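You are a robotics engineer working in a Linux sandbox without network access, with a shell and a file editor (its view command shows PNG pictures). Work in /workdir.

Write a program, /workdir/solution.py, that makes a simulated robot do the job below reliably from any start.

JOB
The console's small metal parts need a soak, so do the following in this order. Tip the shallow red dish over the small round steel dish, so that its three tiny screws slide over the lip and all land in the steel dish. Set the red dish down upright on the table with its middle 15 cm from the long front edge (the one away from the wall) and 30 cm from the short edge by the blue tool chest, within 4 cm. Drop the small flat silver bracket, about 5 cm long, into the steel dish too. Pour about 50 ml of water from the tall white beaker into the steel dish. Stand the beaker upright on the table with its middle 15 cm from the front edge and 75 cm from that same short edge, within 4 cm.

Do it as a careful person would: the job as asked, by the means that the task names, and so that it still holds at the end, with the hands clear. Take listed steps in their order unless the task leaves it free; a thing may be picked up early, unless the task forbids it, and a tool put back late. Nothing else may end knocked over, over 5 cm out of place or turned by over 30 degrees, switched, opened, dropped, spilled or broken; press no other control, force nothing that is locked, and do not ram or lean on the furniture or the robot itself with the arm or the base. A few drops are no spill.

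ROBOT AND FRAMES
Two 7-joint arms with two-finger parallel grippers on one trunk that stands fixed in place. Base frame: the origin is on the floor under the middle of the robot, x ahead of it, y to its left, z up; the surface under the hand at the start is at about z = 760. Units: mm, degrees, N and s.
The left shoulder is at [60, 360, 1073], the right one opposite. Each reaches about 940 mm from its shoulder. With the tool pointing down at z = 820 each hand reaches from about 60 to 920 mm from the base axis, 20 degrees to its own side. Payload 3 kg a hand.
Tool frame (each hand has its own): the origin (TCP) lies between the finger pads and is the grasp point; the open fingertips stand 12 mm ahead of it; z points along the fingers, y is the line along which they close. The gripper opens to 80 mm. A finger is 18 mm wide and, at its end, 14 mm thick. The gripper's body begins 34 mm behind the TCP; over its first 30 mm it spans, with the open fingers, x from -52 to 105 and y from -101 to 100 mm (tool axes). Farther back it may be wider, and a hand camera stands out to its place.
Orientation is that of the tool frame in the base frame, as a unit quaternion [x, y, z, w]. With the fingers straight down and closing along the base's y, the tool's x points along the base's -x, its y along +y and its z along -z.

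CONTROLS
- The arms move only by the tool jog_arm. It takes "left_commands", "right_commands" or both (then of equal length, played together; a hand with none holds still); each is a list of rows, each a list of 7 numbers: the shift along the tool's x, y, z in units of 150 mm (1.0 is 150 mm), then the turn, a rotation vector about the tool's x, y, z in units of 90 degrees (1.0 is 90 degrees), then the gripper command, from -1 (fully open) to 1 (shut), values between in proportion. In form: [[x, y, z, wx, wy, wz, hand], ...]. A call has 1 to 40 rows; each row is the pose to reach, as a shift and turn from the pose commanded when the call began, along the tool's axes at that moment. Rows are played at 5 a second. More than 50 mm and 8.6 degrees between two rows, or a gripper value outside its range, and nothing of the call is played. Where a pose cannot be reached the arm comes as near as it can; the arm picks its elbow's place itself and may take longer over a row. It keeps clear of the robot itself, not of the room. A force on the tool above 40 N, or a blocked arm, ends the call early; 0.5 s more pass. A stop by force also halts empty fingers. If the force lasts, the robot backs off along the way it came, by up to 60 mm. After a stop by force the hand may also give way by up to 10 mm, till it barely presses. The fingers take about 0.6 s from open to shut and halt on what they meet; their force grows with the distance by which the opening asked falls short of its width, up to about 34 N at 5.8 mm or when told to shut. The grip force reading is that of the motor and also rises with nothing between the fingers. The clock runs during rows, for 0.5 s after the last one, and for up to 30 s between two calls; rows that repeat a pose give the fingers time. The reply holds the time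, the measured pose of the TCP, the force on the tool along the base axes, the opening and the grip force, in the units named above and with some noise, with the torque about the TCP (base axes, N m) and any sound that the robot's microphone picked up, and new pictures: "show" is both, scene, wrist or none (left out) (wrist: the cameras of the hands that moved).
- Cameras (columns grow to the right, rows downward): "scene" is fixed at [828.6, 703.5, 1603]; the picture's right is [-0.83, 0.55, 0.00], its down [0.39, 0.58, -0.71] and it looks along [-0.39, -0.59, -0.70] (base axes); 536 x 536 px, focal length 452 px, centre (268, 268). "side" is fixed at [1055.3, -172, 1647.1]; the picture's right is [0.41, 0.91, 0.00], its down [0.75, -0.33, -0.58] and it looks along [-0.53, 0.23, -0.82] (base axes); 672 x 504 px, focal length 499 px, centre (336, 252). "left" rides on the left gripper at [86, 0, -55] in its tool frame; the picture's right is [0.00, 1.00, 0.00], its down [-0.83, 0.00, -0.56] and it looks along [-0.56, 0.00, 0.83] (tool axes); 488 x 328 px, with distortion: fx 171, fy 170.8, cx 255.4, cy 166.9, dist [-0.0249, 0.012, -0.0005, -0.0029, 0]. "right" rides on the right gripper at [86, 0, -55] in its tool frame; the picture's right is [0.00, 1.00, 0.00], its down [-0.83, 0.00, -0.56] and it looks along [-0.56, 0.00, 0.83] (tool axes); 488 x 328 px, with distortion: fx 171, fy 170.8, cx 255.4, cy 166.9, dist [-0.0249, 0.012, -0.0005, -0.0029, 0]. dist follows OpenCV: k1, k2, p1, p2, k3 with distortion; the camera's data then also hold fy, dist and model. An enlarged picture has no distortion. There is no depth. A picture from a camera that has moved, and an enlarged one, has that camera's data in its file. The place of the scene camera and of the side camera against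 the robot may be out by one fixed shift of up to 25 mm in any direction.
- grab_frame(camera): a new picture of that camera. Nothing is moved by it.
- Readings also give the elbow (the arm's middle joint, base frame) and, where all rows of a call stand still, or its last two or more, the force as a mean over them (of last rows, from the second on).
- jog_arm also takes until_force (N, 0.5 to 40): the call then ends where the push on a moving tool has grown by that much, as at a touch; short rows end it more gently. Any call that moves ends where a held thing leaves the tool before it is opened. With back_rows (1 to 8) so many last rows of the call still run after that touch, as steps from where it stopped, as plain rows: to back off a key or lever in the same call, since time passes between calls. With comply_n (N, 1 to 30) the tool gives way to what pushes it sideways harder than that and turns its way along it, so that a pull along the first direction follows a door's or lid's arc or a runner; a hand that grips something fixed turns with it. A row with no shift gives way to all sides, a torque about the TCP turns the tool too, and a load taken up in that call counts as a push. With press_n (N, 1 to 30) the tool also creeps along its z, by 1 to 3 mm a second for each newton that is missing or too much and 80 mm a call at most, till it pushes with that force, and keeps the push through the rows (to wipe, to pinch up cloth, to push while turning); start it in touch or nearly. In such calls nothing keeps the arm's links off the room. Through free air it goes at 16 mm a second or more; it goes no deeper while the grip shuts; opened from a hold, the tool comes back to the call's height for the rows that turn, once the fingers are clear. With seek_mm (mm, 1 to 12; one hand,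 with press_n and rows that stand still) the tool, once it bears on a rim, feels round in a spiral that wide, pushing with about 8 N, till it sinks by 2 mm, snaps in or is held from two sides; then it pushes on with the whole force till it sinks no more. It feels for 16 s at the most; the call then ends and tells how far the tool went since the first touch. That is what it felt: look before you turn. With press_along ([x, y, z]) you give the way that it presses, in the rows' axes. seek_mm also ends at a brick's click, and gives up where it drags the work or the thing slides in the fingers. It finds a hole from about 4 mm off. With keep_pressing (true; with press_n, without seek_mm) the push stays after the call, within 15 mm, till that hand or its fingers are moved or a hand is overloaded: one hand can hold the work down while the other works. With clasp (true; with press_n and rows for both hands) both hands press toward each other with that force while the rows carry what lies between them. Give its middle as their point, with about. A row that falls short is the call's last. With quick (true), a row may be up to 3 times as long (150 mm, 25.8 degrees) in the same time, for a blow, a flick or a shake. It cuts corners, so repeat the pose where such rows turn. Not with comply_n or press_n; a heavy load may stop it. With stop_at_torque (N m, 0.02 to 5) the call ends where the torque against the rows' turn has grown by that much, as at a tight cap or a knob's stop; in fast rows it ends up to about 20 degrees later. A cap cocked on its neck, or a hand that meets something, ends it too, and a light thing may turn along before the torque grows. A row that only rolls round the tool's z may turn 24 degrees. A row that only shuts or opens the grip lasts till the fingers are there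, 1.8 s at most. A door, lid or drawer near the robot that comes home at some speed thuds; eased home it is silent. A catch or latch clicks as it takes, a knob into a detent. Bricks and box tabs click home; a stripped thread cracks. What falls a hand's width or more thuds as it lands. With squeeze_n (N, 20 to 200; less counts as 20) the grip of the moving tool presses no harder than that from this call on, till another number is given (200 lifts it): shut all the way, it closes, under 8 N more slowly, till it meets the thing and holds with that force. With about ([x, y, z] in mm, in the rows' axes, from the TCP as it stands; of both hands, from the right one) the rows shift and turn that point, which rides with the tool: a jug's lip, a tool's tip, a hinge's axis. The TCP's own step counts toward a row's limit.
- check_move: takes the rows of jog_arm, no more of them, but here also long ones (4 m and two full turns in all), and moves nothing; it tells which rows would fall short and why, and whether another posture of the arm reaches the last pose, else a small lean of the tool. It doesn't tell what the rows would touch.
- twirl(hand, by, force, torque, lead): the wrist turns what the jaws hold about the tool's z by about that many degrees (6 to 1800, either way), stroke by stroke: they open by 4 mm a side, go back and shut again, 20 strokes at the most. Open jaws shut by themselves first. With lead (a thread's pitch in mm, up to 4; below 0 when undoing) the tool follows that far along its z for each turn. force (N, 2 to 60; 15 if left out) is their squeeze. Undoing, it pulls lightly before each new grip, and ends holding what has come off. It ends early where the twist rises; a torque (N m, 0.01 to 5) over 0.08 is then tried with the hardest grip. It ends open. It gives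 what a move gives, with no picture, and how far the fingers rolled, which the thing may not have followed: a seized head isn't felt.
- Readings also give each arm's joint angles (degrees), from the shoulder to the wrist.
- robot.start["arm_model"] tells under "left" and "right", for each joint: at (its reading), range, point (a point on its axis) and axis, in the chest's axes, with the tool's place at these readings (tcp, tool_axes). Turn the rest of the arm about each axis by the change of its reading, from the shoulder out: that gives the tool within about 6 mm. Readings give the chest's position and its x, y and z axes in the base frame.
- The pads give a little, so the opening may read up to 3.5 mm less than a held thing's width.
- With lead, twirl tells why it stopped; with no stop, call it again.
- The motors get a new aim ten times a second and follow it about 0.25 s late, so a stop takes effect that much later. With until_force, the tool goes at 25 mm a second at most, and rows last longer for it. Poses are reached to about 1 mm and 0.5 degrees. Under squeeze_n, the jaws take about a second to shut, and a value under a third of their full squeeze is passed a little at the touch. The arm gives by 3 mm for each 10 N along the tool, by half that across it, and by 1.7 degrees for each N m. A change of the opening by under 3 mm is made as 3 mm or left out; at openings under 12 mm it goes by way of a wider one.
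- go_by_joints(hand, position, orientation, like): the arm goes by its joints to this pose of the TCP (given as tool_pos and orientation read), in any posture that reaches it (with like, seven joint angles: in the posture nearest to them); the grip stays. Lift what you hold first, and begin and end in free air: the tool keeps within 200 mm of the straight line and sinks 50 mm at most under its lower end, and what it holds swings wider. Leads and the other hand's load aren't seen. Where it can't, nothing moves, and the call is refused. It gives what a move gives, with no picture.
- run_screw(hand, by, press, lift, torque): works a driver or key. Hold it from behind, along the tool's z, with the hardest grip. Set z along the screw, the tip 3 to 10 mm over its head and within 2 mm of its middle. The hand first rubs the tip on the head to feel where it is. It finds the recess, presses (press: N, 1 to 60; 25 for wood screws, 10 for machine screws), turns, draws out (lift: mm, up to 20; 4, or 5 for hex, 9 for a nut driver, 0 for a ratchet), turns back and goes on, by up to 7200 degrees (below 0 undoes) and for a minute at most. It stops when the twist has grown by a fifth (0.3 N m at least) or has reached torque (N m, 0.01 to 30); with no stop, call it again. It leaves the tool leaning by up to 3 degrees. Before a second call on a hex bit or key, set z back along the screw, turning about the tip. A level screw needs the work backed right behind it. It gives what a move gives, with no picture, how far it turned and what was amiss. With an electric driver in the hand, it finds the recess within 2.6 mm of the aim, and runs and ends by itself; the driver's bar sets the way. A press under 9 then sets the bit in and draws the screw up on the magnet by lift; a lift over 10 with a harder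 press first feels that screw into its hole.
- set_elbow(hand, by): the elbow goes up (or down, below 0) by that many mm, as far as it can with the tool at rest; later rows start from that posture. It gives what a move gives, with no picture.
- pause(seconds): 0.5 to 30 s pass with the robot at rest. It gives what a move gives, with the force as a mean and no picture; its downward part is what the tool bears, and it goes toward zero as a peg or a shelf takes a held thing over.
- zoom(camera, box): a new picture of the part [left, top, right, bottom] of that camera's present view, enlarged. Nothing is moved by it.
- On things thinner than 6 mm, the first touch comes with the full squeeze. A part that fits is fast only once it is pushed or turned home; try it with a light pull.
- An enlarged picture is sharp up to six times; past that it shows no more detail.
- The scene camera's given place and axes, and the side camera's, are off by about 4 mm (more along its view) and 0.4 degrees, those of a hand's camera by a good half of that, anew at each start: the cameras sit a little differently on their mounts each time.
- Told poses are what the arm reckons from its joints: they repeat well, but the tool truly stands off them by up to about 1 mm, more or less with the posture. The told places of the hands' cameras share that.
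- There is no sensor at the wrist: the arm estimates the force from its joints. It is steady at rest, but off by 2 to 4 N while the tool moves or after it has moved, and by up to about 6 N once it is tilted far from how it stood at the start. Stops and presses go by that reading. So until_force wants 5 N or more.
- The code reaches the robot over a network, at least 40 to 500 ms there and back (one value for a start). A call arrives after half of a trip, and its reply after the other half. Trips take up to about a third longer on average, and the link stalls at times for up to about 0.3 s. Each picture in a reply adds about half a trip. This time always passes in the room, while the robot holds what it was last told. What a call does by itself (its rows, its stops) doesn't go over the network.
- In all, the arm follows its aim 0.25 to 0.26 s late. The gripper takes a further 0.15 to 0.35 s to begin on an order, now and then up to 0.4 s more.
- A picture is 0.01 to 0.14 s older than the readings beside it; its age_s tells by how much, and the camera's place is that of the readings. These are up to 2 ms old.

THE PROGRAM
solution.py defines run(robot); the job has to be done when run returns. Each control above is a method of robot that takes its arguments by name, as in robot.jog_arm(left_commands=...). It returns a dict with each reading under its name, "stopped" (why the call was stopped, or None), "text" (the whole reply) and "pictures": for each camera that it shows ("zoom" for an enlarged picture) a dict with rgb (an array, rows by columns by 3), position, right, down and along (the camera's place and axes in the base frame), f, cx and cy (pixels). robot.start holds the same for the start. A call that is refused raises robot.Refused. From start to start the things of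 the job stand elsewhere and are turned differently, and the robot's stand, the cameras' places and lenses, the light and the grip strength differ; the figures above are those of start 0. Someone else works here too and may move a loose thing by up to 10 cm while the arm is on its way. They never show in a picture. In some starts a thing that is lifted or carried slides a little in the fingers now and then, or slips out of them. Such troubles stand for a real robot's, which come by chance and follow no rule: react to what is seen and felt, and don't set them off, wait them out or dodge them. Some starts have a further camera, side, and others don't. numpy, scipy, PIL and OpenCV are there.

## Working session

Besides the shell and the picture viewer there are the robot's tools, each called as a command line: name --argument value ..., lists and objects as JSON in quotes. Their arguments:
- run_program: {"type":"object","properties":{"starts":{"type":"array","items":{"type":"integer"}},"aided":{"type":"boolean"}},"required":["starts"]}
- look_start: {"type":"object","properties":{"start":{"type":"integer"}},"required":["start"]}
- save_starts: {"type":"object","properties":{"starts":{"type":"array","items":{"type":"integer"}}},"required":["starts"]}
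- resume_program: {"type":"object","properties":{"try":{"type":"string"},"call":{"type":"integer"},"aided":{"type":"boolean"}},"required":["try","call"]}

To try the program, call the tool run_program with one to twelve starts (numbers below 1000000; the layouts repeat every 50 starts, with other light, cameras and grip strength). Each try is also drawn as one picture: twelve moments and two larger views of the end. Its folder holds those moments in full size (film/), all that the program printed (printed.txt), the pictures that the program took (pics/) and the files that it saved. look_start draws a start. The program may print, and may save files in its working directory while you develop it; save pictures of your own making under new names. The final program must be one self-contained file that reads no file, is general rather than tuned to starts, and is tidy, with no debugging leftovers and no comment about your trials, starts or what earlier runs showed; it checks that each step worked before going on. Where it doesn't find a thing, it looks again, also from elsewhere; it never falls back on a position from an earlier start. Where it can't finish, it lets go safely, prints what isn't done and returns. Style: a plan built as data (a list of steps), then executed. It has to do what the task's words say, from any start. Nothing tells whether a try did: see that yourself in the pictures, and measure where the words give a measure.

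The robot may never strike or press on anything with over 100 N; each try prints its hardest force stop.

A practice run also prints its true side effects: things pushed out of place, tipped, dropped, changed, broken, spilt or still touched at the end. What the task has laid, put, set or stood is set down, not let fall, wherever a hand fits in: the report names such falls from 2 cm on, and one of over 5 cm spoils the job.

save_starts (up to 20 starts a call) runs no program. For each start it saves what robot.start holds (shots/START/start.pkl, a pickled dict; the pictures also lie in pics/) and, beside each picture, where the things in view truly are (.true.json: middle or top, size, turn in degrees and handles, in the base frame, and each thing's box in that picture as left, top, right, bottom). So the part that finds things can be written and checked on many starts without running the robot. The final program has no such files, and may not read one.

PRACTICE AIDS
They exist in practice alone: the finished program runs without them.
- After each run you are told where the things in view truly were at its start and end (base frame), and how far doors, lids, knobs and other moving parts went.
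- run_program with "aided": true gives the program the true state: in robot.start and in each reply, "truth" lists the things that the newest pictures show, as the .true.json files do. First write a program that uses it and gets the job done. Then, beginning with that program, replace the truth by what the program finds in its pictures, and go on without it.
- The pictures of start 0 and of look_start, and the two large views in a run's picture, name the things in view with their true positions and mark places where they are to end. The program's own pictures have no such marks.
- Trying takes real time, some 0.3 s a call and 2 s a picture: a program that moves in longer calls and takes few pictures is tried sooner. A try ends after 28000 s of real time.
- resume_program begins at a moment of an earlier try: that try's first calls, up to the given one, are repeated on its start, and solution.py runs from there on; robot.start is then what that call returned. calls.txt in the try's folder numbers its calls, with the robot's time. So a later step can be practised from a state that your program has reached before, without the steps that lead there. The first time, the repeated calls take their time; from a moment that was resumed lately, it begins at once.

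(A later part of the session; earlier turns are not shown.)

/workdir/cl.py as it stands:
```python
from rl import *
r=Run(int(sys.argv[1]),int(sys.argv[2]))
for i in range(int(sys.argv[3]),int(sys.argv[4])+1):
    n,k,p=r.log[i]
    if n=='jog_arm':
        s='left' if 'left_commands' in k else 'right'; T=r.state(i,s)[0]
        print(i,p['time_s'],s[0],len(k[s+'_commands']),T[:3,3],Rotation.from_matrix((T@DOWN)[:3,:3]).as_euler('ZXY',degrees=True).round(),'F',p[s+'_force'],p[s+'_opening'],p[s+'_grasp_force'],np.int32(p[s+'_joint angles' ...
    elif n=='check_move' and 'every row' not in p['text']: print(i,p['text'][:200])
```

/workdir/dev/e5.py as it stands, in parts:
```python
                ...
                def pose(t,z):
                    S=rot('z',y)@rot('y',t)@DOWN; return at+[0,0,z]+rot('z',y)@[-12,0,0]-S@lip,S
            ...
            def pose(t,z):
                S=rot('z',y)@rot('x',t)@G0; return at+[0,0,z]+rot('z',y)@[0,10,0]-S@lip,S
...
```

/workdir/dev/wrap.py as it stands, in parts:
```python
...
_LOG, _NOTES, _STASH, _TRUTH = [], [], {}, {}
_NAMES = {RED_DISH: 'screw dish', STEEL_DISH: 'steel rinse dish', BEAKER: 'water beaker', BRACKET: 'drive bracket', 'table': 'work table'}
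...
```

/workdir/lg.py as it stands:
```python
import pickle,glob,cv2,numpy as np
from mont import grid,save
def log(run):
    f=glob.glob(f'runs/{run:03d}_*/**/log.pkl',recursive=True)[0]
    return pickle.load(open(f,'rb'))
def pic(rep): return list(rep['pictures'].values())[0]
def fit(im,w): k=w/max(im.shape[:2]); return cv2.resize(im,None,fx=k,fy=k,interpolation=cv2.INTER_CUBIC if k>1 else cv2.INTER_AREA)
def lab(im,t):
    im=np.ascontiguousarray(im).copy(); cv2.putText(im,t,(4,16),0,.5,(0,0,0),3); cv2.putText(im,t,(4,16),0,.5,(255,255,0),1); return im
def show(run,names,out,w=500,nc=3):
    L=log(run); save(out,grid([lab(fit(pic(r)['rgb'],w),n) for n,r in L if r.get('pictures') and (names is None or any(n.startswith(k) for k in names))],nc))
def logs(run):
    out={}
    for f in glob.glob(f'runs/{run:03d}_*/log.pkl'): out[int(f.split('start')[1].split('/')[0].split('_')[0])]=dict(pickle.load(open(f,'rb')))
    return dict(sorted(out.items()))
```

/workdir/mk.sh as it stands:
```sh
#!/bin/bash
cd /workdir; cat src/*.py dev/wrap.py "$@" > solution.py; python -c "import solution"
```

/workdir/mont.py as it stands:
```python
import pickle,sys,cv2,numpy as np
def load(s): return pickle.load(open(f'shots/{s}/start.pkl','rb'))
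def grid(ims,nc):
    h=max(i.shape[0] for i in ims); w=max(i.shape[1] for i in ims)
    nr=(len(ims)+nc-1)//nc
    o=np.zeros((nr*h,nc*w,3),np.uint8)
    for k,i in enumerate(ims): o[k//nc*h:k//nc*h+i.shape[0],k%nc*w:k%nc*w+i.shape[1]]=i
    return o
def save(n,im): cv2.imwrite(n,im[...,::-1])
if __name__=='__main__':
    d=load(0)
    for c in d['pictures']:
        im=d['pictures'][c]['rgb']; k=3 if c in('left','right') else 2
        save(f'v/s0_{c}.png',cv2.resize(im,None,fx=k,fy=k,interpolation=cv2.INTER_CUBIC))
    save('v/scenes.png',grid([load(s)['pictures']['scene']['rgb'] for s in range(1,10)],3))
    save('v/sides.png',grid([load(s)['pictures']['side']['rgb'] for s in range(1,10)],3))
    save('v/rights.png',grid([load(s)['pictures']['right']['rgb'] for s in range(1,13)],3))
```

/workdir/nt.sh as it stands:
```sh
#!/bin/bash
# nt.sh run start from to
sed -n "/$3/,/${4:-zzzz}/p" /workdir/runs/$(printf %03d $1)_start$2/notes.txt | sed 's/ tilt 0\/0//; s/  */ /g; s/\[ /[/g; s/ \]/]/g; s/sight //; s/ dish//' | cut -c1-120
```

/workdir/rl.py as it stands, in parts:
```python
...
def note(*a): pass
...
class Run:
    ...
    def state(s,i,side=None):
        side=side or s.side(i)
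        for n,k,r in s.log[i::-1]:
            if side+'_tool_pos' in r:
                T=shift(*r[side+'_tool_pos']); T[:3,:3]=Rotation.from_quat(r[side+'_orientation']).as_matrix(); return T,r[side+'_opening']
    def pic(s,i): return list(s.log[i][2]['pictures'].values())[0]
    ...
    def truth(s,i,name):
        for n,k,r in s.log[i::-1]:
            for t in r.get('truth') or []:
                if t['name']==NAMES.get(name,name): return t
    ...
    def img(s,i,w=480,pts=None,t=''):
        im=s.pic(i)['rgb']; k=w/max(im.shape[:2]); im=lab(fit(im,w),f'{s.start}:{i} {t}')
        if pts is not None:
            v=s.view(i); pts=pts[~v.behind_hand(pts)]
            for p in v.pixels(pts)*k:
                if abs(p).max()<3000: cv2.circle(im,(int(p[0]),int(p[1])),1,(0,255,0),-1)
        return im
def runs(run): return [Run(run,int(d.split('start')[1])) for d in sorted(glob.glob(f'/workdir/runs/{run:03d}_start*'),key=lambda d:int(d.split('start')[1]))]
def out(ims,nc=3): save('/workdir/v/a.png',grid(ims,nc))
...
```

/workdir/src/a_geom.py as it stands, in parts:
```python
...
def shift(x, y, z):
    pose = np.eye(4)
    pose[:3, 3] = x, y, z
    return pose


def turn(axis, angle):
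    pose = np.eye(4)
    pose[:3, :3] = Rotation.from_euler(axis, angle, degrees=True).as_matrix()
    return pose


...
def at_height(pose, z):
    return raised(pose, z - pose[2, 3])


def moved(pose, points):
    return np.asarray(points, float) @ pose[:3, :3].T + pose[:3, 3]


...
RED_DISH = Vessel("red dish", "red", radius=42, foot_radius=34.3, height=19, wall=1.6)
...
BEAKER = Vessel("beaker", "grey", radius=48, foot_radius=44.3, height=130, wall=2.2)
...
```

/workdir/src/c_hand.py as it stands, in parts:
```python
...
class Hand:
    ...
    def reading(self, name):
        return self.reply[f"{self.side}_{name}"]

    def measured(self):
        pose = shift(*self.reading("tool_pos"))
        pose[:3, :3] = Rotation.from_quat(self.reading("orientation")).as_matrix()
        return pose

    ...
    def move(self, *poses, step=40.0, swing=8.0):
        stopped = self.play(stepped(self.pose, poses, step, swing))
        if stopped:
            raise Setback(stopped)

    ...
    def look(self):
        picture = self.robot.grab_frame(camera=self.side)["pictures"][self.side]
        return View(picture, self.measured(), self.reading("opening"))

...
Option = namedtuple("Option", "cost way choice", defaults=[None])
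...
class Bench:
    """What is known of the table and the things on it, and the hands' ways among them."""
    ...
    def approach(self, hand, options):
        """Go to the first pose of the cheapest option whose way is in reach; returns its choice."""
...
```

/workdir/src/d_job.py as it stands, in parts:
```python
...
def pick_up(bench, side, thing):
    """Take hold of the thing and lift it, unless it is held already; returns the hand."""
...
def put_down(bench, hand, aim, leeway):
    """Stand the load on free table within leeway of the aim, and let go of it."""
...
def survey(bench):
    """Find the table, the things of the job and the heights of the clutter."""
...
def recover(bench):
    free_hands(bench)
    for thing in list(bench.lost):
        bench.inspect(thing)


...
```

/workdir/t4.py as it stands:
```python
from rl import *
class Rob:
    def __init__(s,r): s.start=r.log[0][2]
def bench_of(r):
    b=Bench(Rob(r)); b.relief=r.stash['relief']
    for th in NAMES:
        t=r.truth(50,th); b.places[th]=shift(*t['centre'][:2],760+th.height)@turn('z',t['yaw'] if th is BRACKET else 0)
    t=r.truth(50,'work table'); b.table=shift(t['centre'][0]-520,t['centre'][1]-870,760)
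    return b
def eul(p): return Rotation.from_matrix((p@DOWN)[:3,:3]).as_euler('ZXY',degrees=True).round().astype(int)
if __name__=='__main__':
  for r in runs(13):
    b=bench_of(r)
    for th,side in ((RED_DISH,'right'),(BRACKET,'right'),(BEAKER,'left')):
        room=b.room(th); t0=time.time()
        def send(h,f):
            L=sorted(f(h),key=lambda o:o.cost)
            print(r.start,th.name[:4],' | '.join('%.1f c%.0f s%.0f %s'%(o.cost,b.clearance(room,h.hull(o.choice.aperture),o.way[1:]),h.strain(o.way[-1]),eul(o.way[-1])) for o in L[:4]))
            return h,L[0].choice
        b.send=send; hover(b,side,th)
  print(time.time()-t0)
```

```bash
cd /workdir && cat > t6.py <<'E'
from rl import *
for r in runs(13)+runs(14)+runs(15):
    o=[]
    for i,(n,k,p) in enumerate(r.log):
        t=[t for t in p.get('truth') or [] if t['name']=='screw dish']
        if not t or n!='grab_frame': continue
        t=t[0]
        if t['centre'][2]<772: continue
        T,op=r.state(i,'right')
        o.append('%d %s %.1f'%(i,moved(inv(T),t['centre']),op))
    print(r.dir[-11:],' | '.join(o))
r=Run(15,1); q=Run(15,8)
def crop(r,i):
    im=r.pic(i)['rgb'][150:328,130:380]; return lab(fit(im,750),'%d:%d'%(r.start,i))
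out([crop(r,70),crop(r,76),crop(q,70),crop(q,76)],2)
E
python t6.py
```

```text
/013_start0 63 [  0.5 -33.2  24. ] 3.8 | 68 [  0.7 -33.4  24. ] 3.8 | 72 [  0.4 -34.   24.4] 4.1 | 76 [  0.4 -33.1  24. ] 3.8
/013_start1 63 [ -3.5 -33.2  24.1] 4.0 | 68 [ -3.  -33.2  24.8] 4.0 | 72 [ -2.6 -33.5  24.9] 4.0 | 76 [ -3.1 -33.4  24.9] 3.6
/013_start2 63 [ -4.2 -35.1  24.9] 3.6 | 68 [ -4.4 -35.2  24.6] 3.6 | 72 [ -4.9 -33.9  24.9] 3.0 | 76 [ -4.7 -33.9  25. ] 3.0
/013_start8 66 [ -0.  -32.9  24. ] 4.1 | 71 [  0.  -32.6  25. ] 3.7 | 75 [  0.1 -33.2  25.2] 3.7 | 79 [  0.4 -33.4  24.7] 3.7
013_start13 63 [ -0.6 -33.4  24.5] 3.5 | 68 [  0.  -33.5  24.3] 3.5 | 72 [  0.5 -33.2  24.9] 3.5 | 76 [ -0.3 -33.3  24.4] 3.5
013_start29 
013_start36 63 [  6.4 -33.6  25.5] 2.6 | 68 [  5.6 -34.   27.9] 2.4 | 72 [  5.5 -33.6  28. ] 2.4 | 76 [  5.5 -32.9  27.7] 2.4
013_start37 87 [ -8.4 -34.   24.4] 4.1 | 92 [ -9.2 -34.7  24.4] 4.1 | 96 [ -8.  -33.7  25. ] 4.1 | 100 [ -8.4 -34.4  25.4] 4.1
/014_start0 73 [ -0.4 -34.1  23.4] 3.8 | 79 [  0.2 -33.5  24.3] 3.8
/014_start8 92 [ -0.2 -33.2  24.8] 2.6 | 98 [  0.4 -32.5  25.4] 2.6
014_start29 94 [  8.4 -33.6  26.9] 2.6 | 100 [  7.9 -33.8  27.3] 2.6
014_start37 
/015_start1 70 [  0.5 -33.3  28.3] 2.6 | 76 [ -0.8 -32.8  27.9] 2.3
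/015_start8 70 [  0.1 -32.5  25. ] 3.3 | 76 [ -0.2 -32.6  31.5] 2.2
015_start26 76 [ -0.2 -32.4  23.4] 3.7 | 82 [ -0.9 -33.   24.9] 2.7
015_start29 70 [  0.1 -34.   24.6] 3.6 | 76 [ -0.1 -33.1  24.9] 3.6
015_start35 96 [  0.6 -33.6  24.1] 3.5 | 128 [-0.8 33.6 24.2] 3.5 | 134 [-1. 34. 25.] 3.5
015_start37 76 [ 11.6 -33.7  23.7] 3.7 | 82 [ 11.3 -32.6  24.2] 3.7
```

View /workdir/v/a.png

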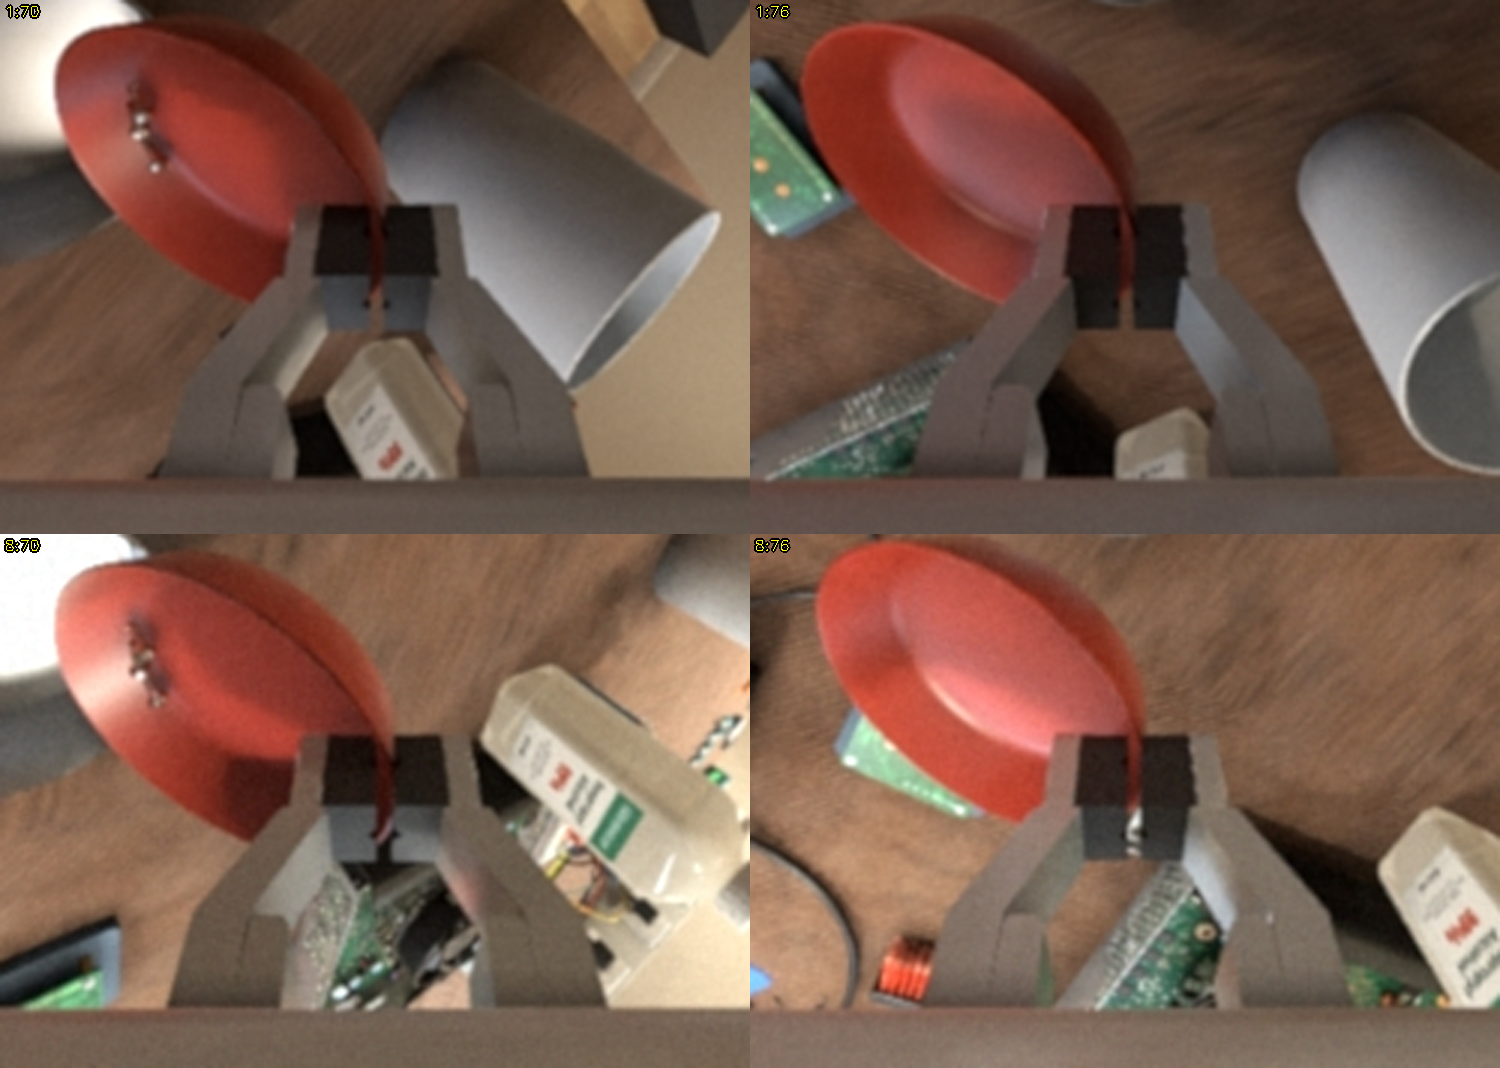

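```bash
cd /workdir && for d in runs/014_start29 runs/015_start*; do echo -n "${d##*/}: "; grep " seat " $d/notes.txt | awk '{printf "%s ", $4}'; echo; done; python cl.py 15 35 64 69; python cl.py 15 35 92 103; ./nt.sh 15 35 "SETBACK" "grasp" | head -8; echo; python cl.py 15 37 146 152; python cl.py 15 37 194 206
```

```text
014_start29: 0.00 0.60 0.80 1.30 1.30 0.00 0.50 0.00 1.20 0.40 0.00 0.00 0.00 0.30 -0.10 0.00 0.30 0.10 1.30 
015_start1: 0.00 -0.60 -0.10 1.30 1.00 -0.60 
015_start26: 0.00 -1.00 3.40 -1.40 -0.20 -0.30 
015_start29: 0.00 0.60 0.50 0.10 1.70 1.20 
015_start35: 0.00 0.10 -0.50 0.80 1.40 0.60 
015_start37: 0.00 1.00 0.60 -0.10 1.00 0.00 0.20 -6.20 21.90 0.40 
015_start8: 0.00 0.50 0.80 1.40 1.70 0.50 
64 88.8 r 7 [ 748.6 -102.8  781.1] [-15. -18. -10.] F [0.9, 1.5, 1.5] 18.2 0.0 [ 28  58  -5  71 -19  55  50] 
65 90.3 r 3 [ 748.5 -102.9  782. ] [-15. -19. -10.] F [1.5, 0.9, 3.3] 2.9 30.1 [ 28  58  -5  71 -19  56  50] 
66 91.7 r 4 [ 748.3 -103.   796.5] [-15. -18. -10.] F [0.3, 2.2, -1.8] 2.9 29.9 [ 28  56  -5  72 -19  56  50] 
68 94.4 r 32 [700.5 -99.1 884.5] [-12. -18. -10.] F [1.3, 0.5, 0.9] 0.0 21.5 [ 30  39  -4  89 -21  56  49] stopped in row 8 (right hand): the held thing left the tool; the commanded pose is now the measured one
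69 95.5 r 3 [700.6 -99.3 884.4] [-12. -18. -10.] F [1.0, 0.5, 1.3] 0.0 21.3 [ 30  39  -4  89 -21  56  49] 
92 right hand would fall short: row 11, 12, 13 (row 11: joint 2, 7 at its end (1 is at the shoulder); short by 6.0 mm and 4.0 degrees; another posture of the arm reaches the last pose)
94 125.0 r 21 [698.  -15.8 814.9] [-90. -22.  -0.] F [0.7, -0.3, 1.2] 3.5 29.8 [ 27  70  -3  41  12  88 113] 
95 128.6 r 15 [595.5 -16.6 875.7] [-90.  34.   0.] F [0.2, 0.4, 0.0] 3.5 30.4 [ 82  38 -45 125  21   2 119] 
98 134.3 r 31 [534.6 -15.  884.1] [-91.  78.   1.] F [0.4, -0.2, 2.6] 3.5 30.0 [108  73 -51 129  64 -32 119] stopped in row 25 (right hand): the arm was blocked (forearm on something outside); the commanded pose is now the measured one
99 135.4 r 3 [534.6 -15.  884.1] [-91.  78.   1.] F [0.4, -0.1, 2.6] 3.5 30.1 [108  73 -51 129  64 -32 119] 
100 140.2 r 21 [582.2 -14.5 861.3] [-90. -22.   0.] F [0.2, 0.9, 0.4] 3.5 30.2 [ 65  50 -45  88  43  80  97] 
102 145.7 r 23 [335.2  24.9 835.3] [ 10. -22.   0.] F [-0.1, 1.6, 2.3] 0.0 23.2 [102  26 -43 130   4  47  46] stopped in row 21 (right hand): the held thing left the tool; the commanded pose is now the measured one
103 146.8 r 3 [335.4  25.  835.3] [ 10. -22.   0.] F [0.0, 1.6, 1.4] 0.0 22.8 [102  26 -43 130   4  47  46] 
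[68 94s] SETBACK the red left the fingers
[74 101s] right red 0.04 NONE
[76 101s] right red 0.85 1.00 2.96 [732.8 -106.2] err [-2.2 -0.2 -0.5] 
[80 104s] right steel 0.75 1.00 3.00 [538.1 -15.9] err [-1.9 0.1 -0.5] 
[80 104s] AREA steel 0.00
[82 109s] grasp right 13.86 18 [15. -18. -0.1]
[98 134s] SETBACK stopped in row 25 (right hand): the arm was blocked (forearm on something outside); the commanded pose
[102 146s] STOP stopped in row 21 (right hand): the held thing left the tool; the commanded pose is now the measured one

147 216.7 l 4 [281.8 394.3 891.4] [-15.  -1.  25.] F [-0.6, 1.0, -4.2] 5.1 26.6 [-67 -66  80 166  51  81 -62] 
150 220.6 l 12 [395.9 210.3 891.4] [15. -1. 25.] F [-1.4, 1.5, -3.9] 5.1 26.0 [-72 -64  87 141  65  95 -16] 
152 224.4 l 15 [419.6 123.1 912.9] [15. 50. 25.] F [-3.1, 1.5, -2.4] 5.1 25.8 [-79 -78  97 104  38 116  16] 
194 268.9 l 3 [371.7 200.7 868.5] [-15.  -2.  -0.] F [0.2, -1.5, 2.0] 4.8 25.9 [-48 -69  88 158  81  72 -41] 
196 270.5 l 4 [371.6 200.7 883.6] [-15.  -2.   0.] F [-1.3, 1.5, -4.2] 4.8 25.9 [-47 -69  85 158  78  73 -40] 
199 273.5 l 6 [441.9 217.  893.7] [ 0. -2. -0.] F [-1.5, 2.0, 24.7] 3.4 26.5 [-63 -68  87 148  77  73 -30] 
201 274.6 l 15 [443.4 217.3 893.4] [ 0. -2. -1.] F [-2.2, -0.1, 6.3] 2.7 25.5 [-63 -68  87 148  78  74 -30] stopped in row 2 (left hand): the force on the tool passed its limit at 40 N (the readings are from after the stop); the commanded pose is now the mea
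202 275.9 l 3 [443.5 217.4 893.4] [ 0. -2. -1.] F [-2.0, 0.0, 6.0] 2.7 26.1 [-63 -68  87 148  78  74 -30] 
203 276.9 l 2 [442.1 216.5 901.6] [ 0. -1.  0.] F [-0.1, 0.7, -4.1] 2.7 25.5 [-62 -68  85 147  75  75 -29] 
205 280.2 l 8 [421.4 211.4 891.8] [30. -2. -0.] F [-4.3, 1.4, 17.8] 2.7 25.8 [-58 -71  86 151  80  75   0] 
```

```bash
cd /workdir && cat > t6.py <<'E'
from t4 import *
r=Run(15,37)
T=r.state(196,'left')[0]
for row in r.log[199][1]['left_commands']: print(moved(T,np.array(row[:3])*150))
print(r.log[199][2]['text'][:700])
print(r.truth(200,BEAKER))
ims=[r.img(200,520),r.img(156,520),r.img(155,520)]
import os
for d in ('015_start37','015_start35'): print(sorted(os.listdir('runs/'+d+'/film')))
fs=sorted(glob.glob('runs/015_start37/film/*'))
ims+=[fit(cv2.imread(f)[...,::-1],520) for f in fs[-3:]]
out(ims,3)
E
python t6.py
```

```text
[371.6 200.6 900.9]
[388.9 204.4 900.9]
[406.2 208.2 900.9]
[423.5 211.9 900.9]
[440.7 215.7 900.8]
[440.7 215.7 883.3]
time_s: 273.5
left_tool_pos: [441.9, 217.0, 893.7]
left_orientation: [-0.001, 1.0, -0.017, 0.002]
left_force: [-1.5, 2.0, 24.7]
left_torque: [-0.47, 0.21, -0.13]
left_opening: 3.4
left_grasp_force: 26.5
left_joint angles: [-63.3, -68.1, 87.1, 148.2, 77.5, 73.8, -30.3]
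left_elbow: [2.9, 62.1, 1194.1]
right_tool_pos: [448.7, -480.1, 1139.3]
right_orientation: [-0.674, 0.738, -0.001, -0.002]
right_force: [-0.9, -2.0, -0.2]
right_torque: [0.26, -0.08, 0.16]
right_opening: 79.9
right_grasp_force: 0.1
right_joint angles: [66.9, -67.9, -55.1, 130.9, -50.3, 99.1, -56.8]
right_elbow: [14.1, -639.0, 1235.8]
left joints allow a turn about the tool's z of: [220.0, -150.0]
chest position: [-0.4, -0.1, 10
{'name': 'water beaker', 'centre': [441.0, 165.0, 829.0], 'size': [96.0, 94.0, 130.0], 'yaw': -77.0, 'tilt': 6, 'foot_top_z': [757.0, 901.0]}
['00_0s.png', '01_17s.png', '02_29s.png', '03_72s.png', '04_95s.png', '05_107s.png', '06_133s.png', '07_149s.png', '08_183s.png', '09_221s.png', '10_246s.png', '11_286s.png']
['00_0s.png', '01_19s.png', '02_37s.png', '03_77s.png', '04_94s.png', '05_116s.png', '06_146s.png', '07_175s.png', '08_212s.png', '09_236s.png', '10_284s.png', '11_323s.png']
```

View /workdir/v/a.png

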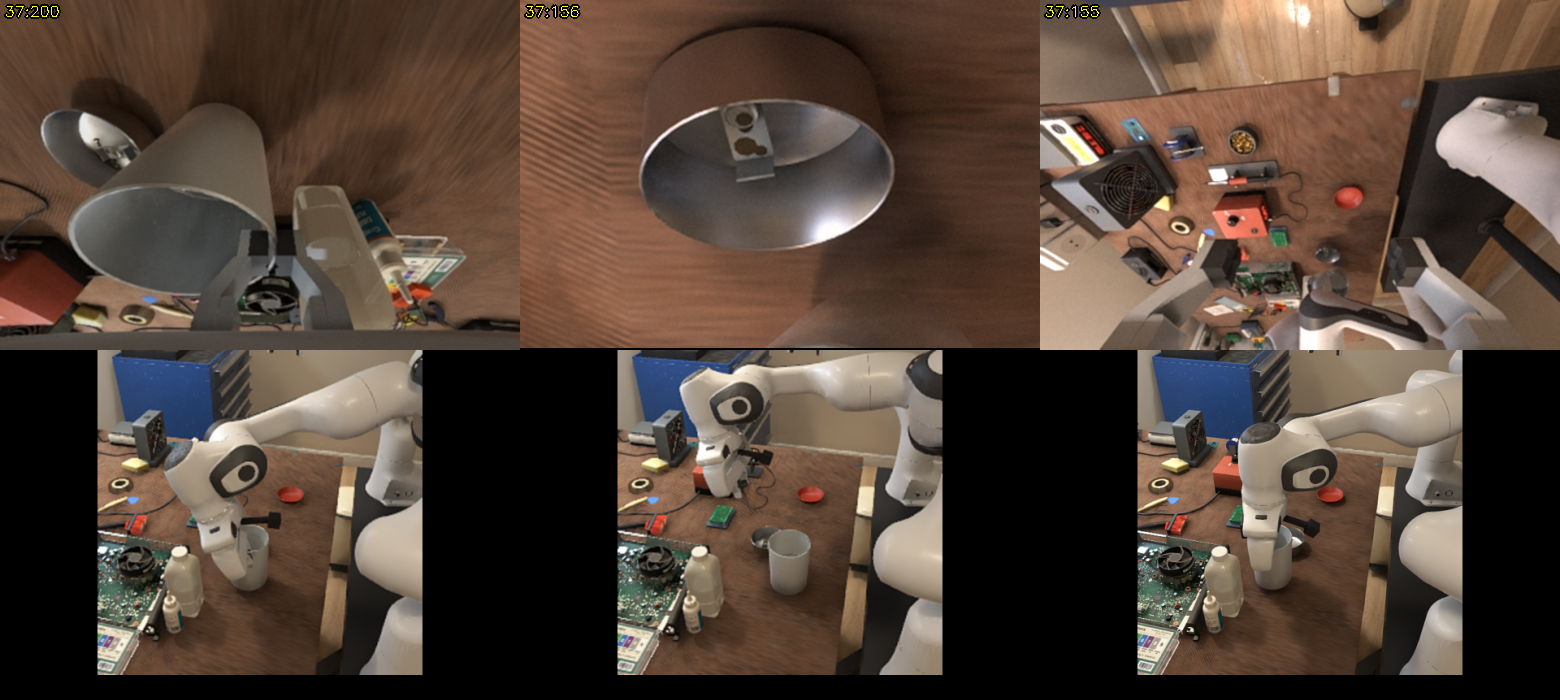

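```bash
cd /workdir && cat > dev/x2.py <<'E'

def _run(robot):
    bench = Bench(robot); survey(bench)
    OUT=[]
    for thing, side, v0 in ((RED_DISH,'right',300),(BEAKER,'left',750)):
        for k in range(7 if thing is RED_DISH else 3):
            o=[]
            try:
                hand = pick_up(bench, side, thing)
                def rec():
                    hand.look(); t=_TRUTH[_NAMES[thing]]; e=moved(inv(hand.measured()@S),t['centre'])+[0,0,thing.height/2]
                    o.append('%.0f/%.1f'%(-e[2],hand.reading('opening')))
                S=hand.seat.copy(); rec()
                if k==0:
                    goal=at_height(shift(*(moved(bench.table,(130,v0,0))-(hand.pose@hand.seat)[:3,3]))@hand.pose,hand.pose[2,3])
                    bench.approach(hand,[Option(0,[goal])]); rec()
                home=hand.pose
                for j in range(10):
                    hand.move(shift(0,(40 if thing is BEAKER else -100)*(j%2),25+(j%3)*10)@home,step=22); rec()
                hand.move(shift(*(home@hand.seat)[:3,3])@turn('z',5)@shift(*-(home@hand.seat)[:3,3])@home,step=22)
                put_down(bench,hand,hand.pose@hand.seat,60)
            except Setback as s:
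                o.append(str(s)[:30])
                try: recover(bench)
                except Setback as s: o.append(str(s)[:30]); note('RES',thing.name[:3],*o); break
            note('RES',thing.name[:3],*o)
E
./mk.sh dev/x2.py
```

```text
(no output)
```

run_program --starts '[0,13,8,35]' --aided true

```text
start 0: the program ran to its end; ended at 483 s after 456 calls; force stops 0; side effects: none; picture: runs/016_start0/film.png
truly, at the start (base frame, mm): screw dish middle [790.0, -140.0, 770.0], turned -90.0 degrees; steel rinse dish middle [513.0, 9.0, 778.0], turned -165.0 degrees; work table middle [830.0, 300.0, 383.0], turned -90.0 degrees; drive bracket middle [640.0, 10.0, 765.0], turned -82.0 degrees; water beaker middle [449.0, 449.0, 825.0], turned -136.0 degrees; alcohol bottle cap middle [624.0, 222.0, 924.0], turned -89.0 degrees; soldering station power key middle [740.0, -222.0, 846.0], slid to -0.0 (shut 0.0, open 2.0); flux bottle nozzle cap middle [630.0, 284.0, 857.0], turned -90.0 degrees; soldering iron lead middle [630.0, -256.0, 769.0]; temperature dial middle [782.0, -274.0, 853.0], turned to -120.0 degrees (shut -120.0, open 120.0); isopropyl alcohol bottle middle [624.0, 222.0, 844.0], turned -89.0 degrees; practice board middle [705.0, -95.0, 770.0], turned -90.0 degrees; soldering station middle [770.0, -250.0, 802.0], turned -90.0 degrees; flux bottle middle [630.0, 284.0, 803.0], turned -90.0 degrees; soldering iron middle [757.0, -365.0, 800.0], turned 0.0 degrees; console front cover middle [680.0, 201.0, 785.0], turned -90.0 degrees
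truly, at the end (base frame, mm): screw dish middle [451.0, -285.0, 770.0], turned -171.0 degrees; steel rinse dish middle [513.0, 9.0, 778.0], turned -165.0 degrees; work table middle [830.0, 300.0, 383.0], turned -90.0 degrees; drive bracket middle [640.0, 10.0, 765.0], turned -82.0 degrees; water beaker middle [459.0, 194.0, 825.0], turned -93.0 degrees; alcohol bottle cap middle [624.0, 222.0, 924.0], turned -89.0 degrees; isopropyl alcohol bottle middle [624.0, 222.0, 844.0], turned -89.0 degrees; flux bottle nozzle cap middle [630.0, 284.0, 857.0], turned -90.0 degrees; flux bottle middle [630.0, 284.0, 803.0], turned -90.0 degrees; console front cover middle [680.0, 201.0, 785.0], turned -90.0 degrees; resistor bundle middle [707.0, 393.0, 765.0], turned -88.0 degrees; cooling fan rotor middle [775.0, 163.0, 813.0], turned to -0.0 degrees (shut 0.0, open 360.0); near box latch middle [724.0, 441.0, 778.0], turned to -0.0 degrees (shut 0.0, open 90.0); resistor box lid middle [769.0, 385.0, 791.0], turned to -0.0 degrees (shut 0.0, open 105.0); resistor kit box middle [769.0, 386.0, 772.0], turned -90.0 degrees; green jumper wire middle [816.0, 313.0, 822.0]
truly, parts that move: soldering station power key slides from 0 (shut) to 2 (open) mm: -0 at the start, -0 to -0 on the way, -0 at the end; temperature dial turns from -120 (shut) to 120 (open) degrees: -120 at the start, -120 to -120 on the way, -120 at the end; cooling fan rotor turns from 0 (shut) to 360 (open) degrees: -0 at the start, -0 to -0 on the way, -0 at the end; near box latch turns from 0 (shut) to 90 (open) degrees: -0 at the start, -0 to -0 on the way, -0 at the end; resistor box lid turns from 0 (shut) to 105 (open) degrees: -0 at the start, -0 to -0 on the way, -0 at the end; brass wool slides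 from 0 (shut) to 12 (open) mm: -0 at the start, -0 to -0 on the way, -0 at the end; fume extractor key slides from 0 (shut) to 2 (open) mm: -0 at the start, -0 to -0 on the way, -0 at the end

start 13: the program ran to its end; ended at 514 s after 455 calls; force stops 0; side effects: none; picture: runs/016_start13/film.png
truly, at the start (base frame, mm): screw dish middle [840.0, -240.0, 770.0], turned -90.0 degrees; steel rinse dish middle [502.0, -210.0, 778.0], turned 20.0 degrees; work table middle [880.0, 200.0, 383.0], turned -90.0 degrees; drive bracket middle [730.0, -78.0, 765.0], turned 94.0 degrees; water beaker middle [416.0, 429.0, 825.0], turned -128.0 degrees; alcohol bottle cap middle [674.0, 122.0, 924.0], turned -88.0 degrees; flux bottle nozzle cap middle [680.0, 184.0, 857.0], turned -90.0 degrees; isopropyl alcohol bottle middle [674.0, 122.0, 844.0], turned -88.0 degrees; flux bottle middle [680.0, 184.0, 803.0], turned -90.0 degrees; yellow jumper wire middle [868.0, 227.0, 835.0]; console front cover middle [730.0, 101.0, 785.0], turned -90.0 degrees; red jumper wire middle [871.0, 217.0, 829.0]; black jumper wire middle [874.0, 224.0, 830.0]; green jumper wire middle [866.0, 213.0, 822.0]; brown jumper wire middle [878.0, 227.0, 828.0]; blue jumper wire middle [879.0, 220.0, 825.0]
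truly, at the end (base frame, mm): screw dish middle [475.0, -402.0, 770.0], turned 141.0 degrees; steel rinse dish middle [502.0, -210.0, 778.0], turned 20.0 degrees; work table middle [880.0, 200.0, 383.0], turned -90.0 degrees; drive bracket middle [730.0, -78.0, 765.0], turned 94.0 degrees; water beaker middle [486.0, 86.0, 825.0], turned -116.0 degrees; alcohol bottle cap middle [674.0, 122.0, 924.0], turned -88.0 degrees; isopropyl alcohol bottle middle [674.0, 122.0, 844.0], turned -88.0 degrees; flux bottle nozzle cap middle [680.0, 184.0, 857.0], turned -90.0 degrees; flux bottle middle [680.0, 184.0, 803.0], turned -90.0 degrees; console front cover middle [730.0, 101.0, 785.0], turned -90.0 degrees; resistor bundle middle [756.0, 293.0, 765.0], turned -88.0 degrees; cooling fan rotor middle [825.0, 63.0, 813.0], turned to -0.0 degrees (shut 0.0, open 360.0); near box latch middle [773.0, 341.0, 778.0], turned to -0.0 degrees (shut 0.0, open 90.0); resistor box lid middle [818.0, 285.0, 791.0], turned to -0.0 degrees (shut 0.0, open 105.0); resistor kit box middle [818.0, 287.0, 772.0], turned -90.0 degrees; green jumper wire middle [866.0, 213.0, 822.0]
truly, parts that move: cooling fan rotor turns from 0 (shut) to 360 (open) degrees: -0 at the start, -0 to -0 on the way, -0 at the end; near box latch turns from 0 (shut) to 90 (open) degrees: -0 at the start, -0 to -0 on the way, -0 at the end; resistor box lid turns from 0 (shut) to 105 (open) degrees: -0 at the start, -0 to -0 on the way, -0 at the end; far box latch turns from 0 (shut) to 90 (open) degrees: -0 at the start, -0 to -0 on the way, -0 at the end; soldering station power key slides from 0 (shut) to 2 (open) mm: -0 at the start, -0 to -0 on the way, -0 at the end; temperature dial turns from -120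 (shut) to 120 (open) degrees: -120 at the start, -120 to -120 on the way, -120 at the end; brass wool slides from 0 (shut) to 12 (open) mm: -0 at the start, -0 to -0 on the way, -0 at the end; fume extractor key slides from 0 (shut) to 2 (open) mm: -0 at the start, -0 to -0 on the way, -0 at the end

start 8: the program ran to its end; ended at 545 s after 411 calls; force stops 0; side effects: screw dish was dropped, not set down; picture: runs/016_start8/film.png
truly, at the start (base frame, mm): screw dish middle [740.0, -90.0, 770.0], turned -90.0 degrees; steel rinse dish middle [448.0, -33.0, 778.0], turned -112.0 degrees; work table middle [780.0, 350.0, 383.0], turned -90.0 degrees; drive bracket middle [638.0, 92.0, 765.0], turned 9.0 degrees; water beaker middle [456.0, 430.0, 825.0], turned -92.0 degrees; alcohol bottle cap middle [574.0, 272.0, 924.0], turned -89.0 degrees; soldering station power key middle [690.0, -172.0, 846.0], slid to -0.0 (shut 0.0, open 2.0); temperature dial middle [732.0, -224.0, 853.0], turned to -120.0 degrees (shut -120.0, open 120.0); flux bottle nozzle cap middle [580.0, 334.0, 857.0], turned -90.0 degrees; isopropyl alcohol bottle middle [574.0, 272.0, 844.0], turned -89.0 degrees; soldering station middle [720.0, -200.0, 802.0], turned -90.0 degrees; flux bottle middle [580.0, 334.0, 803.0], turned -90.0 degrees; soldering iron lead middle [580.0, -206.0, 769.0]; console front cover middle [630.0, 251.0, 785.0], turned -90.0 degrees; practice board middle [655.0, -45.0, 770.0], turned -90.0 degrees; soldering iron middle [707.0, -315.0, 800.0], turned 0.0 degrees
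truly, at the end (base frame, mm): screw dish middle [394.0, -217.0, 770.0], turned -80.0 degrees; steel rinse dish middle [448.0, -33.0, 778.0], turned -112.0 degrees; work table middle [780.0, 350.0, 383.0], turned -90.0 degrees; drive bracket middle [638.0, 92.0, 765.0], turned 9.0 degrees; water beaker middle [415.0, 238.0, 825.0], turned -53.0 degrees; alcohol bottle cap middle [574.0, 272.0, 924.0], turned -89.0 degrees; isopropyl alcohol bottle middle [574.0, 272.0, 844.0], turned -89.0 degrees; flux bottle nozzle cap middle [580.0, 334.0, 857.0], turned -90.0 degrees; flux bottle middle [580.0, 334.0, 803.0], turned -90.0 degrees; console front cover middle [630.0, 251.0, 785.0], turned -90.0 degrees; resistor bundle middle [657.0, 443.0, 765.0], turned -88.0 degrees; cooling fan rotor middle [725.0, 213.0, 813.0], turned to -0.0 degrees (shut 0.0, open 360.0); near box latch middle [674.0, 491.0, 778.0], turned to -0.0 degrees (shut 0.0, open 90.0); resistor box lid middle [719.0, 435.0, 791.0], turned to -0.0 degrees (shut 0.0, open 105.0); resistor kit box middle [719.0, 436.0, 772.0], turned -90.0 degrees; green jumper wire middle [766.0, 363.0, 822.0]
truly, parts that move: soldering station power key slides from 0 (shut) to 2 (open) mm: -0 at the start, -0 to -0 on the way, -0 at the end; temperature dial turns from -120 (shut) to 120 (open) degrees: -120 at the start, -120 to -120 on the way, -120 at the end; cooling fan rotor turns from 0 (shut) to 360 (open) degrees: -0 at the start, -0 to -0 on the way, -0 at the end; brass wool slides from 0 (shut) to 12 (open) mm: -0 at the start, -0 to -0 on the way, -0 at the end; near box latch turns from 0 (shut) to 90 (open) degrees: -0 at the start, -0 to -0 on the way, -0 at the end; resistor box lid turns from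 0 (shut) to 105 (open) degrees: -0 at the start, -0 to -0 on the way, -0 at the end; fume extractor key slides from 0 (shut) to 2 (open) mm: -0 at the start, -0 to -0 on the way, -0 at the end

start 35: the program ran to its end; ended at 457 s after 443 calls; force stops 0; side effects: none; picture: runs/016_start35/film.png
truly, at the start (base frame, mm): screw dish middle [740.0, -140.0, 770.0], turned -90.0 degrees; steel rinse dish middle [540.0, -16.0, 778.0], turned 125.0 degrees; work table middle [780.0, 300.0, 383.0], turned -90.0 degrees; drive bracket middle [656.0, 15.0, 765.0], turned -16.0 degrees; water beaker middle [486.0, 383.0, 825.0], turned -96.0 degrees; alcohol bottle cap middle [574.0, 222.0, 924.0], turned -88.0 degrees; flux bottle nozzle cap middle [580.0, 284.0, 857.0], turned -90.0 degrees; isopropyl alcohol bottle middle [574.0, 222.0, 844.0], turned -88.0 degrees; soldering station power key middle [690.0, -222.0, 846.0], slid to -0.0 (shut 0.0, open 2.0); flux bottle middle [580.0, 284.0, 803.0], turned -90.0 degrees; temperature dial middle [732.0, -274.0, 853.0], turned to -120.0 degrees (shut -120.0, open 120.0); console front cover middle [630.0, 201.0, 785.0], turned -90.0 degrees; yellow jumper wire middle [768.0, 327.0, 835.0]; red jumper wire middle [771.0, 317.0, 829.0]; black jumper wire middle [774.0, 324.0, 830.0]; green jumper wire middle [766.0, 313.0, 822.0]
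truly, at the end (base frame, mm): screw dish middle [393.0, -333.0, 770.0], turned -90.0 degrees; steel rinse dish middle [540.0, -16.0, 778.0], turned 125.0 degrees; work table middle [780.0, 300.0, 383.0], turned -90.0 degrees; drive bracket middle [656.0, 15.0, 765.0], turned -16.0 degrees; water beaker middle [387.0, 184.0, 825.0], turned -86.0 degrees; alcohol bottle cap middle [574.0, 222.0, 924.0], turned -88.0 degrees; isopropyl alcohol bottle middle [574.0, 222.0, 844.0], turned -88.0 degrees; flux bottle nozzle cap middle [580.0, 284.0, 857.0], turned -90.0 degrees; flux bottle middle [580.0, 284.0, 803.0], turned -90.0 degrees; console front cover middle [630.0, 201.0, 785.0], turned -90.0 degrees; resistor bundle middle [656.0, 393.0, 765.0], turned -88.0 degrees; cooling fan rotor middle [725.0, 163.0, 813.0], turned to -0.0 degrees (shut 0.0, open 360.0); resistor box lid middle [718.0, 385.0, 791.0], turned to -0.0 degrees (shut 0.0, open 105.0); resistor kit box middle [718.0, 387.0, 772.0], turned -90.0 degrees; green jumper wire middle [766.0, 313.0, 822.0]; yellow jumper wire middle [768.0, 327.0, 835.0]
truly, parts that move: soldering station power key slides from 0 (shut) to 2 (open) mm: -0 at the start, -0 to -0 on the way, -0 at the end; temperature dial turns from -120 (shut) to 120 (open) degrees: -120 at the start, -120 to -120 on the way, -120 at the end; brass wool slides from 0 (shut) to 12 (open) mm: -0 at the start, -0 to -0 on the way, -0 at the end; cooling fan rotor turns from 0 (shut) to 360 (open) degrees: -0 at the start, -0 to -0 on the way, -0 at the end; resistor box lid turns from 0 (shut) to 105 (open) degrees: -0 at the start, -0 to -0 on the way, -0 at the end; fume extractor key slides from 0 (shut) to 2 (open) mm: -0 at the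 start, -0 to -0 on the way, -0 at the end; near box latch turns from 0 (shut) to 90 (open) degrees: -0 at the start, -0 to -0 on the way, -0 at the end
```

```bash
cd /workdir && for s in 0 13 8 35; do echo $s; grep RES runs/016_start$s/notes.txt | cut -d' ' -f4- | sed 's/-0\//0\//g'; done
```

```text
0
red -2/2.6 -1/2.6 -1/2.6 -1/2.6 -1/2.6 -1/2.6 -1/2.6 -1/2.6 -1/2.6 -1/2.6 -1/2.6 0/2.6
red 0/4.1 -1/4.1 0/4.1 0/4.1 0/4.1 0/4.1 1/4.1 0/4.1 0/4.1 1/4.1 0/4.1
red 0/3.4 0/3.4 1/3.4 1/3.4 1/3.4 1/3.4 0/3.4 1/3.4 1/3.4 0/3.4 1/3.4
red 0/3.4 0/3.4 0/3.4 0/3.4 0/3.4 0/3.4 0/3.4 0/3.1 0/3.4 0/3.1 0/3.1
red 0/4.1 0/4.1 0/4.1 0/4.1 0/4.1 0/4.1 0/4.1 0/4.1 1/4.1 0/4.1 0/4.1
red 0/2.9 0/2.6 1/2.6 0/2.9 0/2.9 0/2.9 0/2.9 0/2.9 0/2.9 0/2.9 1/2.9
red 0/3.8 0/3.8 0/3.8 0/3.6 0/3.6 0/3.6 0/3.6 0/3.6 0/3.6 0/3.6 0/3.6
bea 0/3.6 0/3.6 0/3.6 1/3.6 0/3.6 1/3.6 1/3.6 1/3.6 0/3.6 0/3.6 1/3.6 1/3.6
bea 1/4.8 2/4.8 1/4.8 1/4.8 1/4.8 1/4.8 1/4.8 2/4.8 1/4.8 1/4.8 2/4.8
bea 0/2.9 1/2.9 1/2.9 1/2.9 0/2.9 1/2.9 1/2.9 1/2.9 1/2.9 1/2.9 1/2.9
13
red -1/2.7 -1/2.7 -1/2.7 0/2.7 0/2.7 -1/2.7 0/2.7 0/2.7 0/2.7 -1/2.7 -1/2.7 -1/2.7
red 0/2.7 0/2.7 0/2.7 -1/2.7 0/2.7 -1/2.7 0/2.7 -1/2.7 0/2.7 -1/2.7 0/2.7
red 0/3.5 -1/3.5 -1/3.5 0/3.5 0/3.5 0/3.5 0/3.5 0/3.5 0/3.5 0/3.5 0/3.5
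red 0/3.9 0/3.9 0/3.9 -1/3.9 0/3.9 0/3.9 0/3.9 0/3.9 0/3.9 0/3.9 0/3.9
red -1/3.5 0/3.5 -1/3.5 -1/3.5 0/3.5 -1/3.5 0/3.5 -1/3.5 0/3.5 0/3.5 0/3.5
red 0/2.3 0/2.3 0/2.3 -1/2.3 0/2.3 -1/2.3 0/2.3 0/2.3 0/2.3 -1/2.3 0/2.3
red -1/3.1 0/3.1 -1/3.1 -1/3.1 0/3.1 -1/3.1 0/3.1 0/3.1 0/3.1 -1/3.1 1/3.1
bea 1/3.5 0/3.5 1/3.5 0/3.5 0/3.5 0/3.5 1/3.5 1/3.5 0/3.5 0/3.5 1/3.5 1/3.5
bea 0/2.7 0/2.7 1/2.7 0/2.7 0/2.7 1/2.7 1/2.7 1/2.7 1/2.7 0/2.7 0/2.7
bea 0/3.5 0/3.5 1/3.5 1/3.5 1/3.5 1/3.5 1/3.5 0/3.5 1/3.5 1/3.5 1/3.5
8
red 0/3.0 the red dish left the fingers
red -1/4.1 0/4.1 0/4.1 -1/4.1 0/3.7 1/3.7 1/3.7 1/3.7 0/3.7 0/3.7 0/3.7
red -1/3.0 -1/3.0 0/3.0 0/3.0 0/2.6 0/2.6 0/2.6 0/2.6 -1/2.6 0/2.6 1/2.6
red -2/4.1 -2/4.1 0/4.1 -1/4.1 -1/4.1 0/4.1 0/4.1 -1/4.1 -1/4.1 -1/4.1 -1/4.1
red -1/4.1 0/4.1 0/4.1 0/4.1 -1/4.1 0/4.1 0/3.3 -1/3.0 0/3.0 0/3.0 0/3.0
red -1/4.1 the red dish left the fingers
red 0/4.1 -1/4.1 -1/4.1 0/4.1 0/4.1 0/4.1 0/4.1 0/4.1 0/4.1 0/4.1 -1/4.1
bea 0/4.1 1/4.1 1/4.1 1/4.1 1/4.1 1/4.1 0/4.1 1/4.1 0/4.1 0/4.1 0/4.1 0/4.1
bea 1/4.1 1/4.1 0/4.1 1/4.1 1/4.1 0/4.1 1/4.1 1/4.1 0/4.1 0/4.1 1/4.1
bea 0/4.8 0/4.8 0/4.8 0/4.8 1/4.8 0/4.8 0/4.8 0/4.8 0/4.8 0/4.8 0/4.8
35
red -1/3.5 -2/3.5 -2/3.5 -2/3.5 -2/3.5 -2/2.9 -1/2.9 -2/2.9 -1/2.9 -2/2.9 -1/2.9 -2/2.9
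red -1/4.2 -1/4.2 -1/4.2 -2/4.2 -1/3.8 -1/3.8 -1/3.2 -1/3.2 -1/3.2 -1/3.2 -1/3.2
red -1/4.2 -1/4.2 -1/4.2 -1/4.2 -1/4.2 0/3.8 0/3.8 0/3.8 0/3.8 0/3.5 1/3.5
red -1/4.2 0/4.2 -1/4.2 -1/4.2 0/3.8 0/3.8 0/3.8 0/3.8 0/3.8 0/3.8 0/3.8
red 0/2.6 2/2.6 2/2.6 2/2.6 6/2.2 6/2.2 6/2.2 the red dish left the fingers
red -1/2.9 0/2.9 0/2.9 1/2.9 0/2.9 0/2.9 0/2.9 0/2.9 0/2.9 0/2.9 0/2.9
red 0/3.8 -1/3.8 0/3.8 0/3.8 -1/3.8 0/3.5 -1/3.5 0/3.5 0/2.9 0/2.9 0/2.9
bea 0/3.5 1/3.5 1/3.5 1/3.2 1/3.2 0/3.2 0/3.2 1/3.2 1/3.2 1/3.2 1/3.2 1/2.9
bea 0/3.8 1/3.8 1/3.8 1/4.2 1/3.8 0/3.8 0/3.8 1/3.8 2/3.2 1/3.5 2/3.5
bea 2/4.5 2/4.5 1/4.5 2/4.5 1/4.5 1/4.5 2/4.5 1/4.5 1/4.5 1/4.5 2/4.5
```

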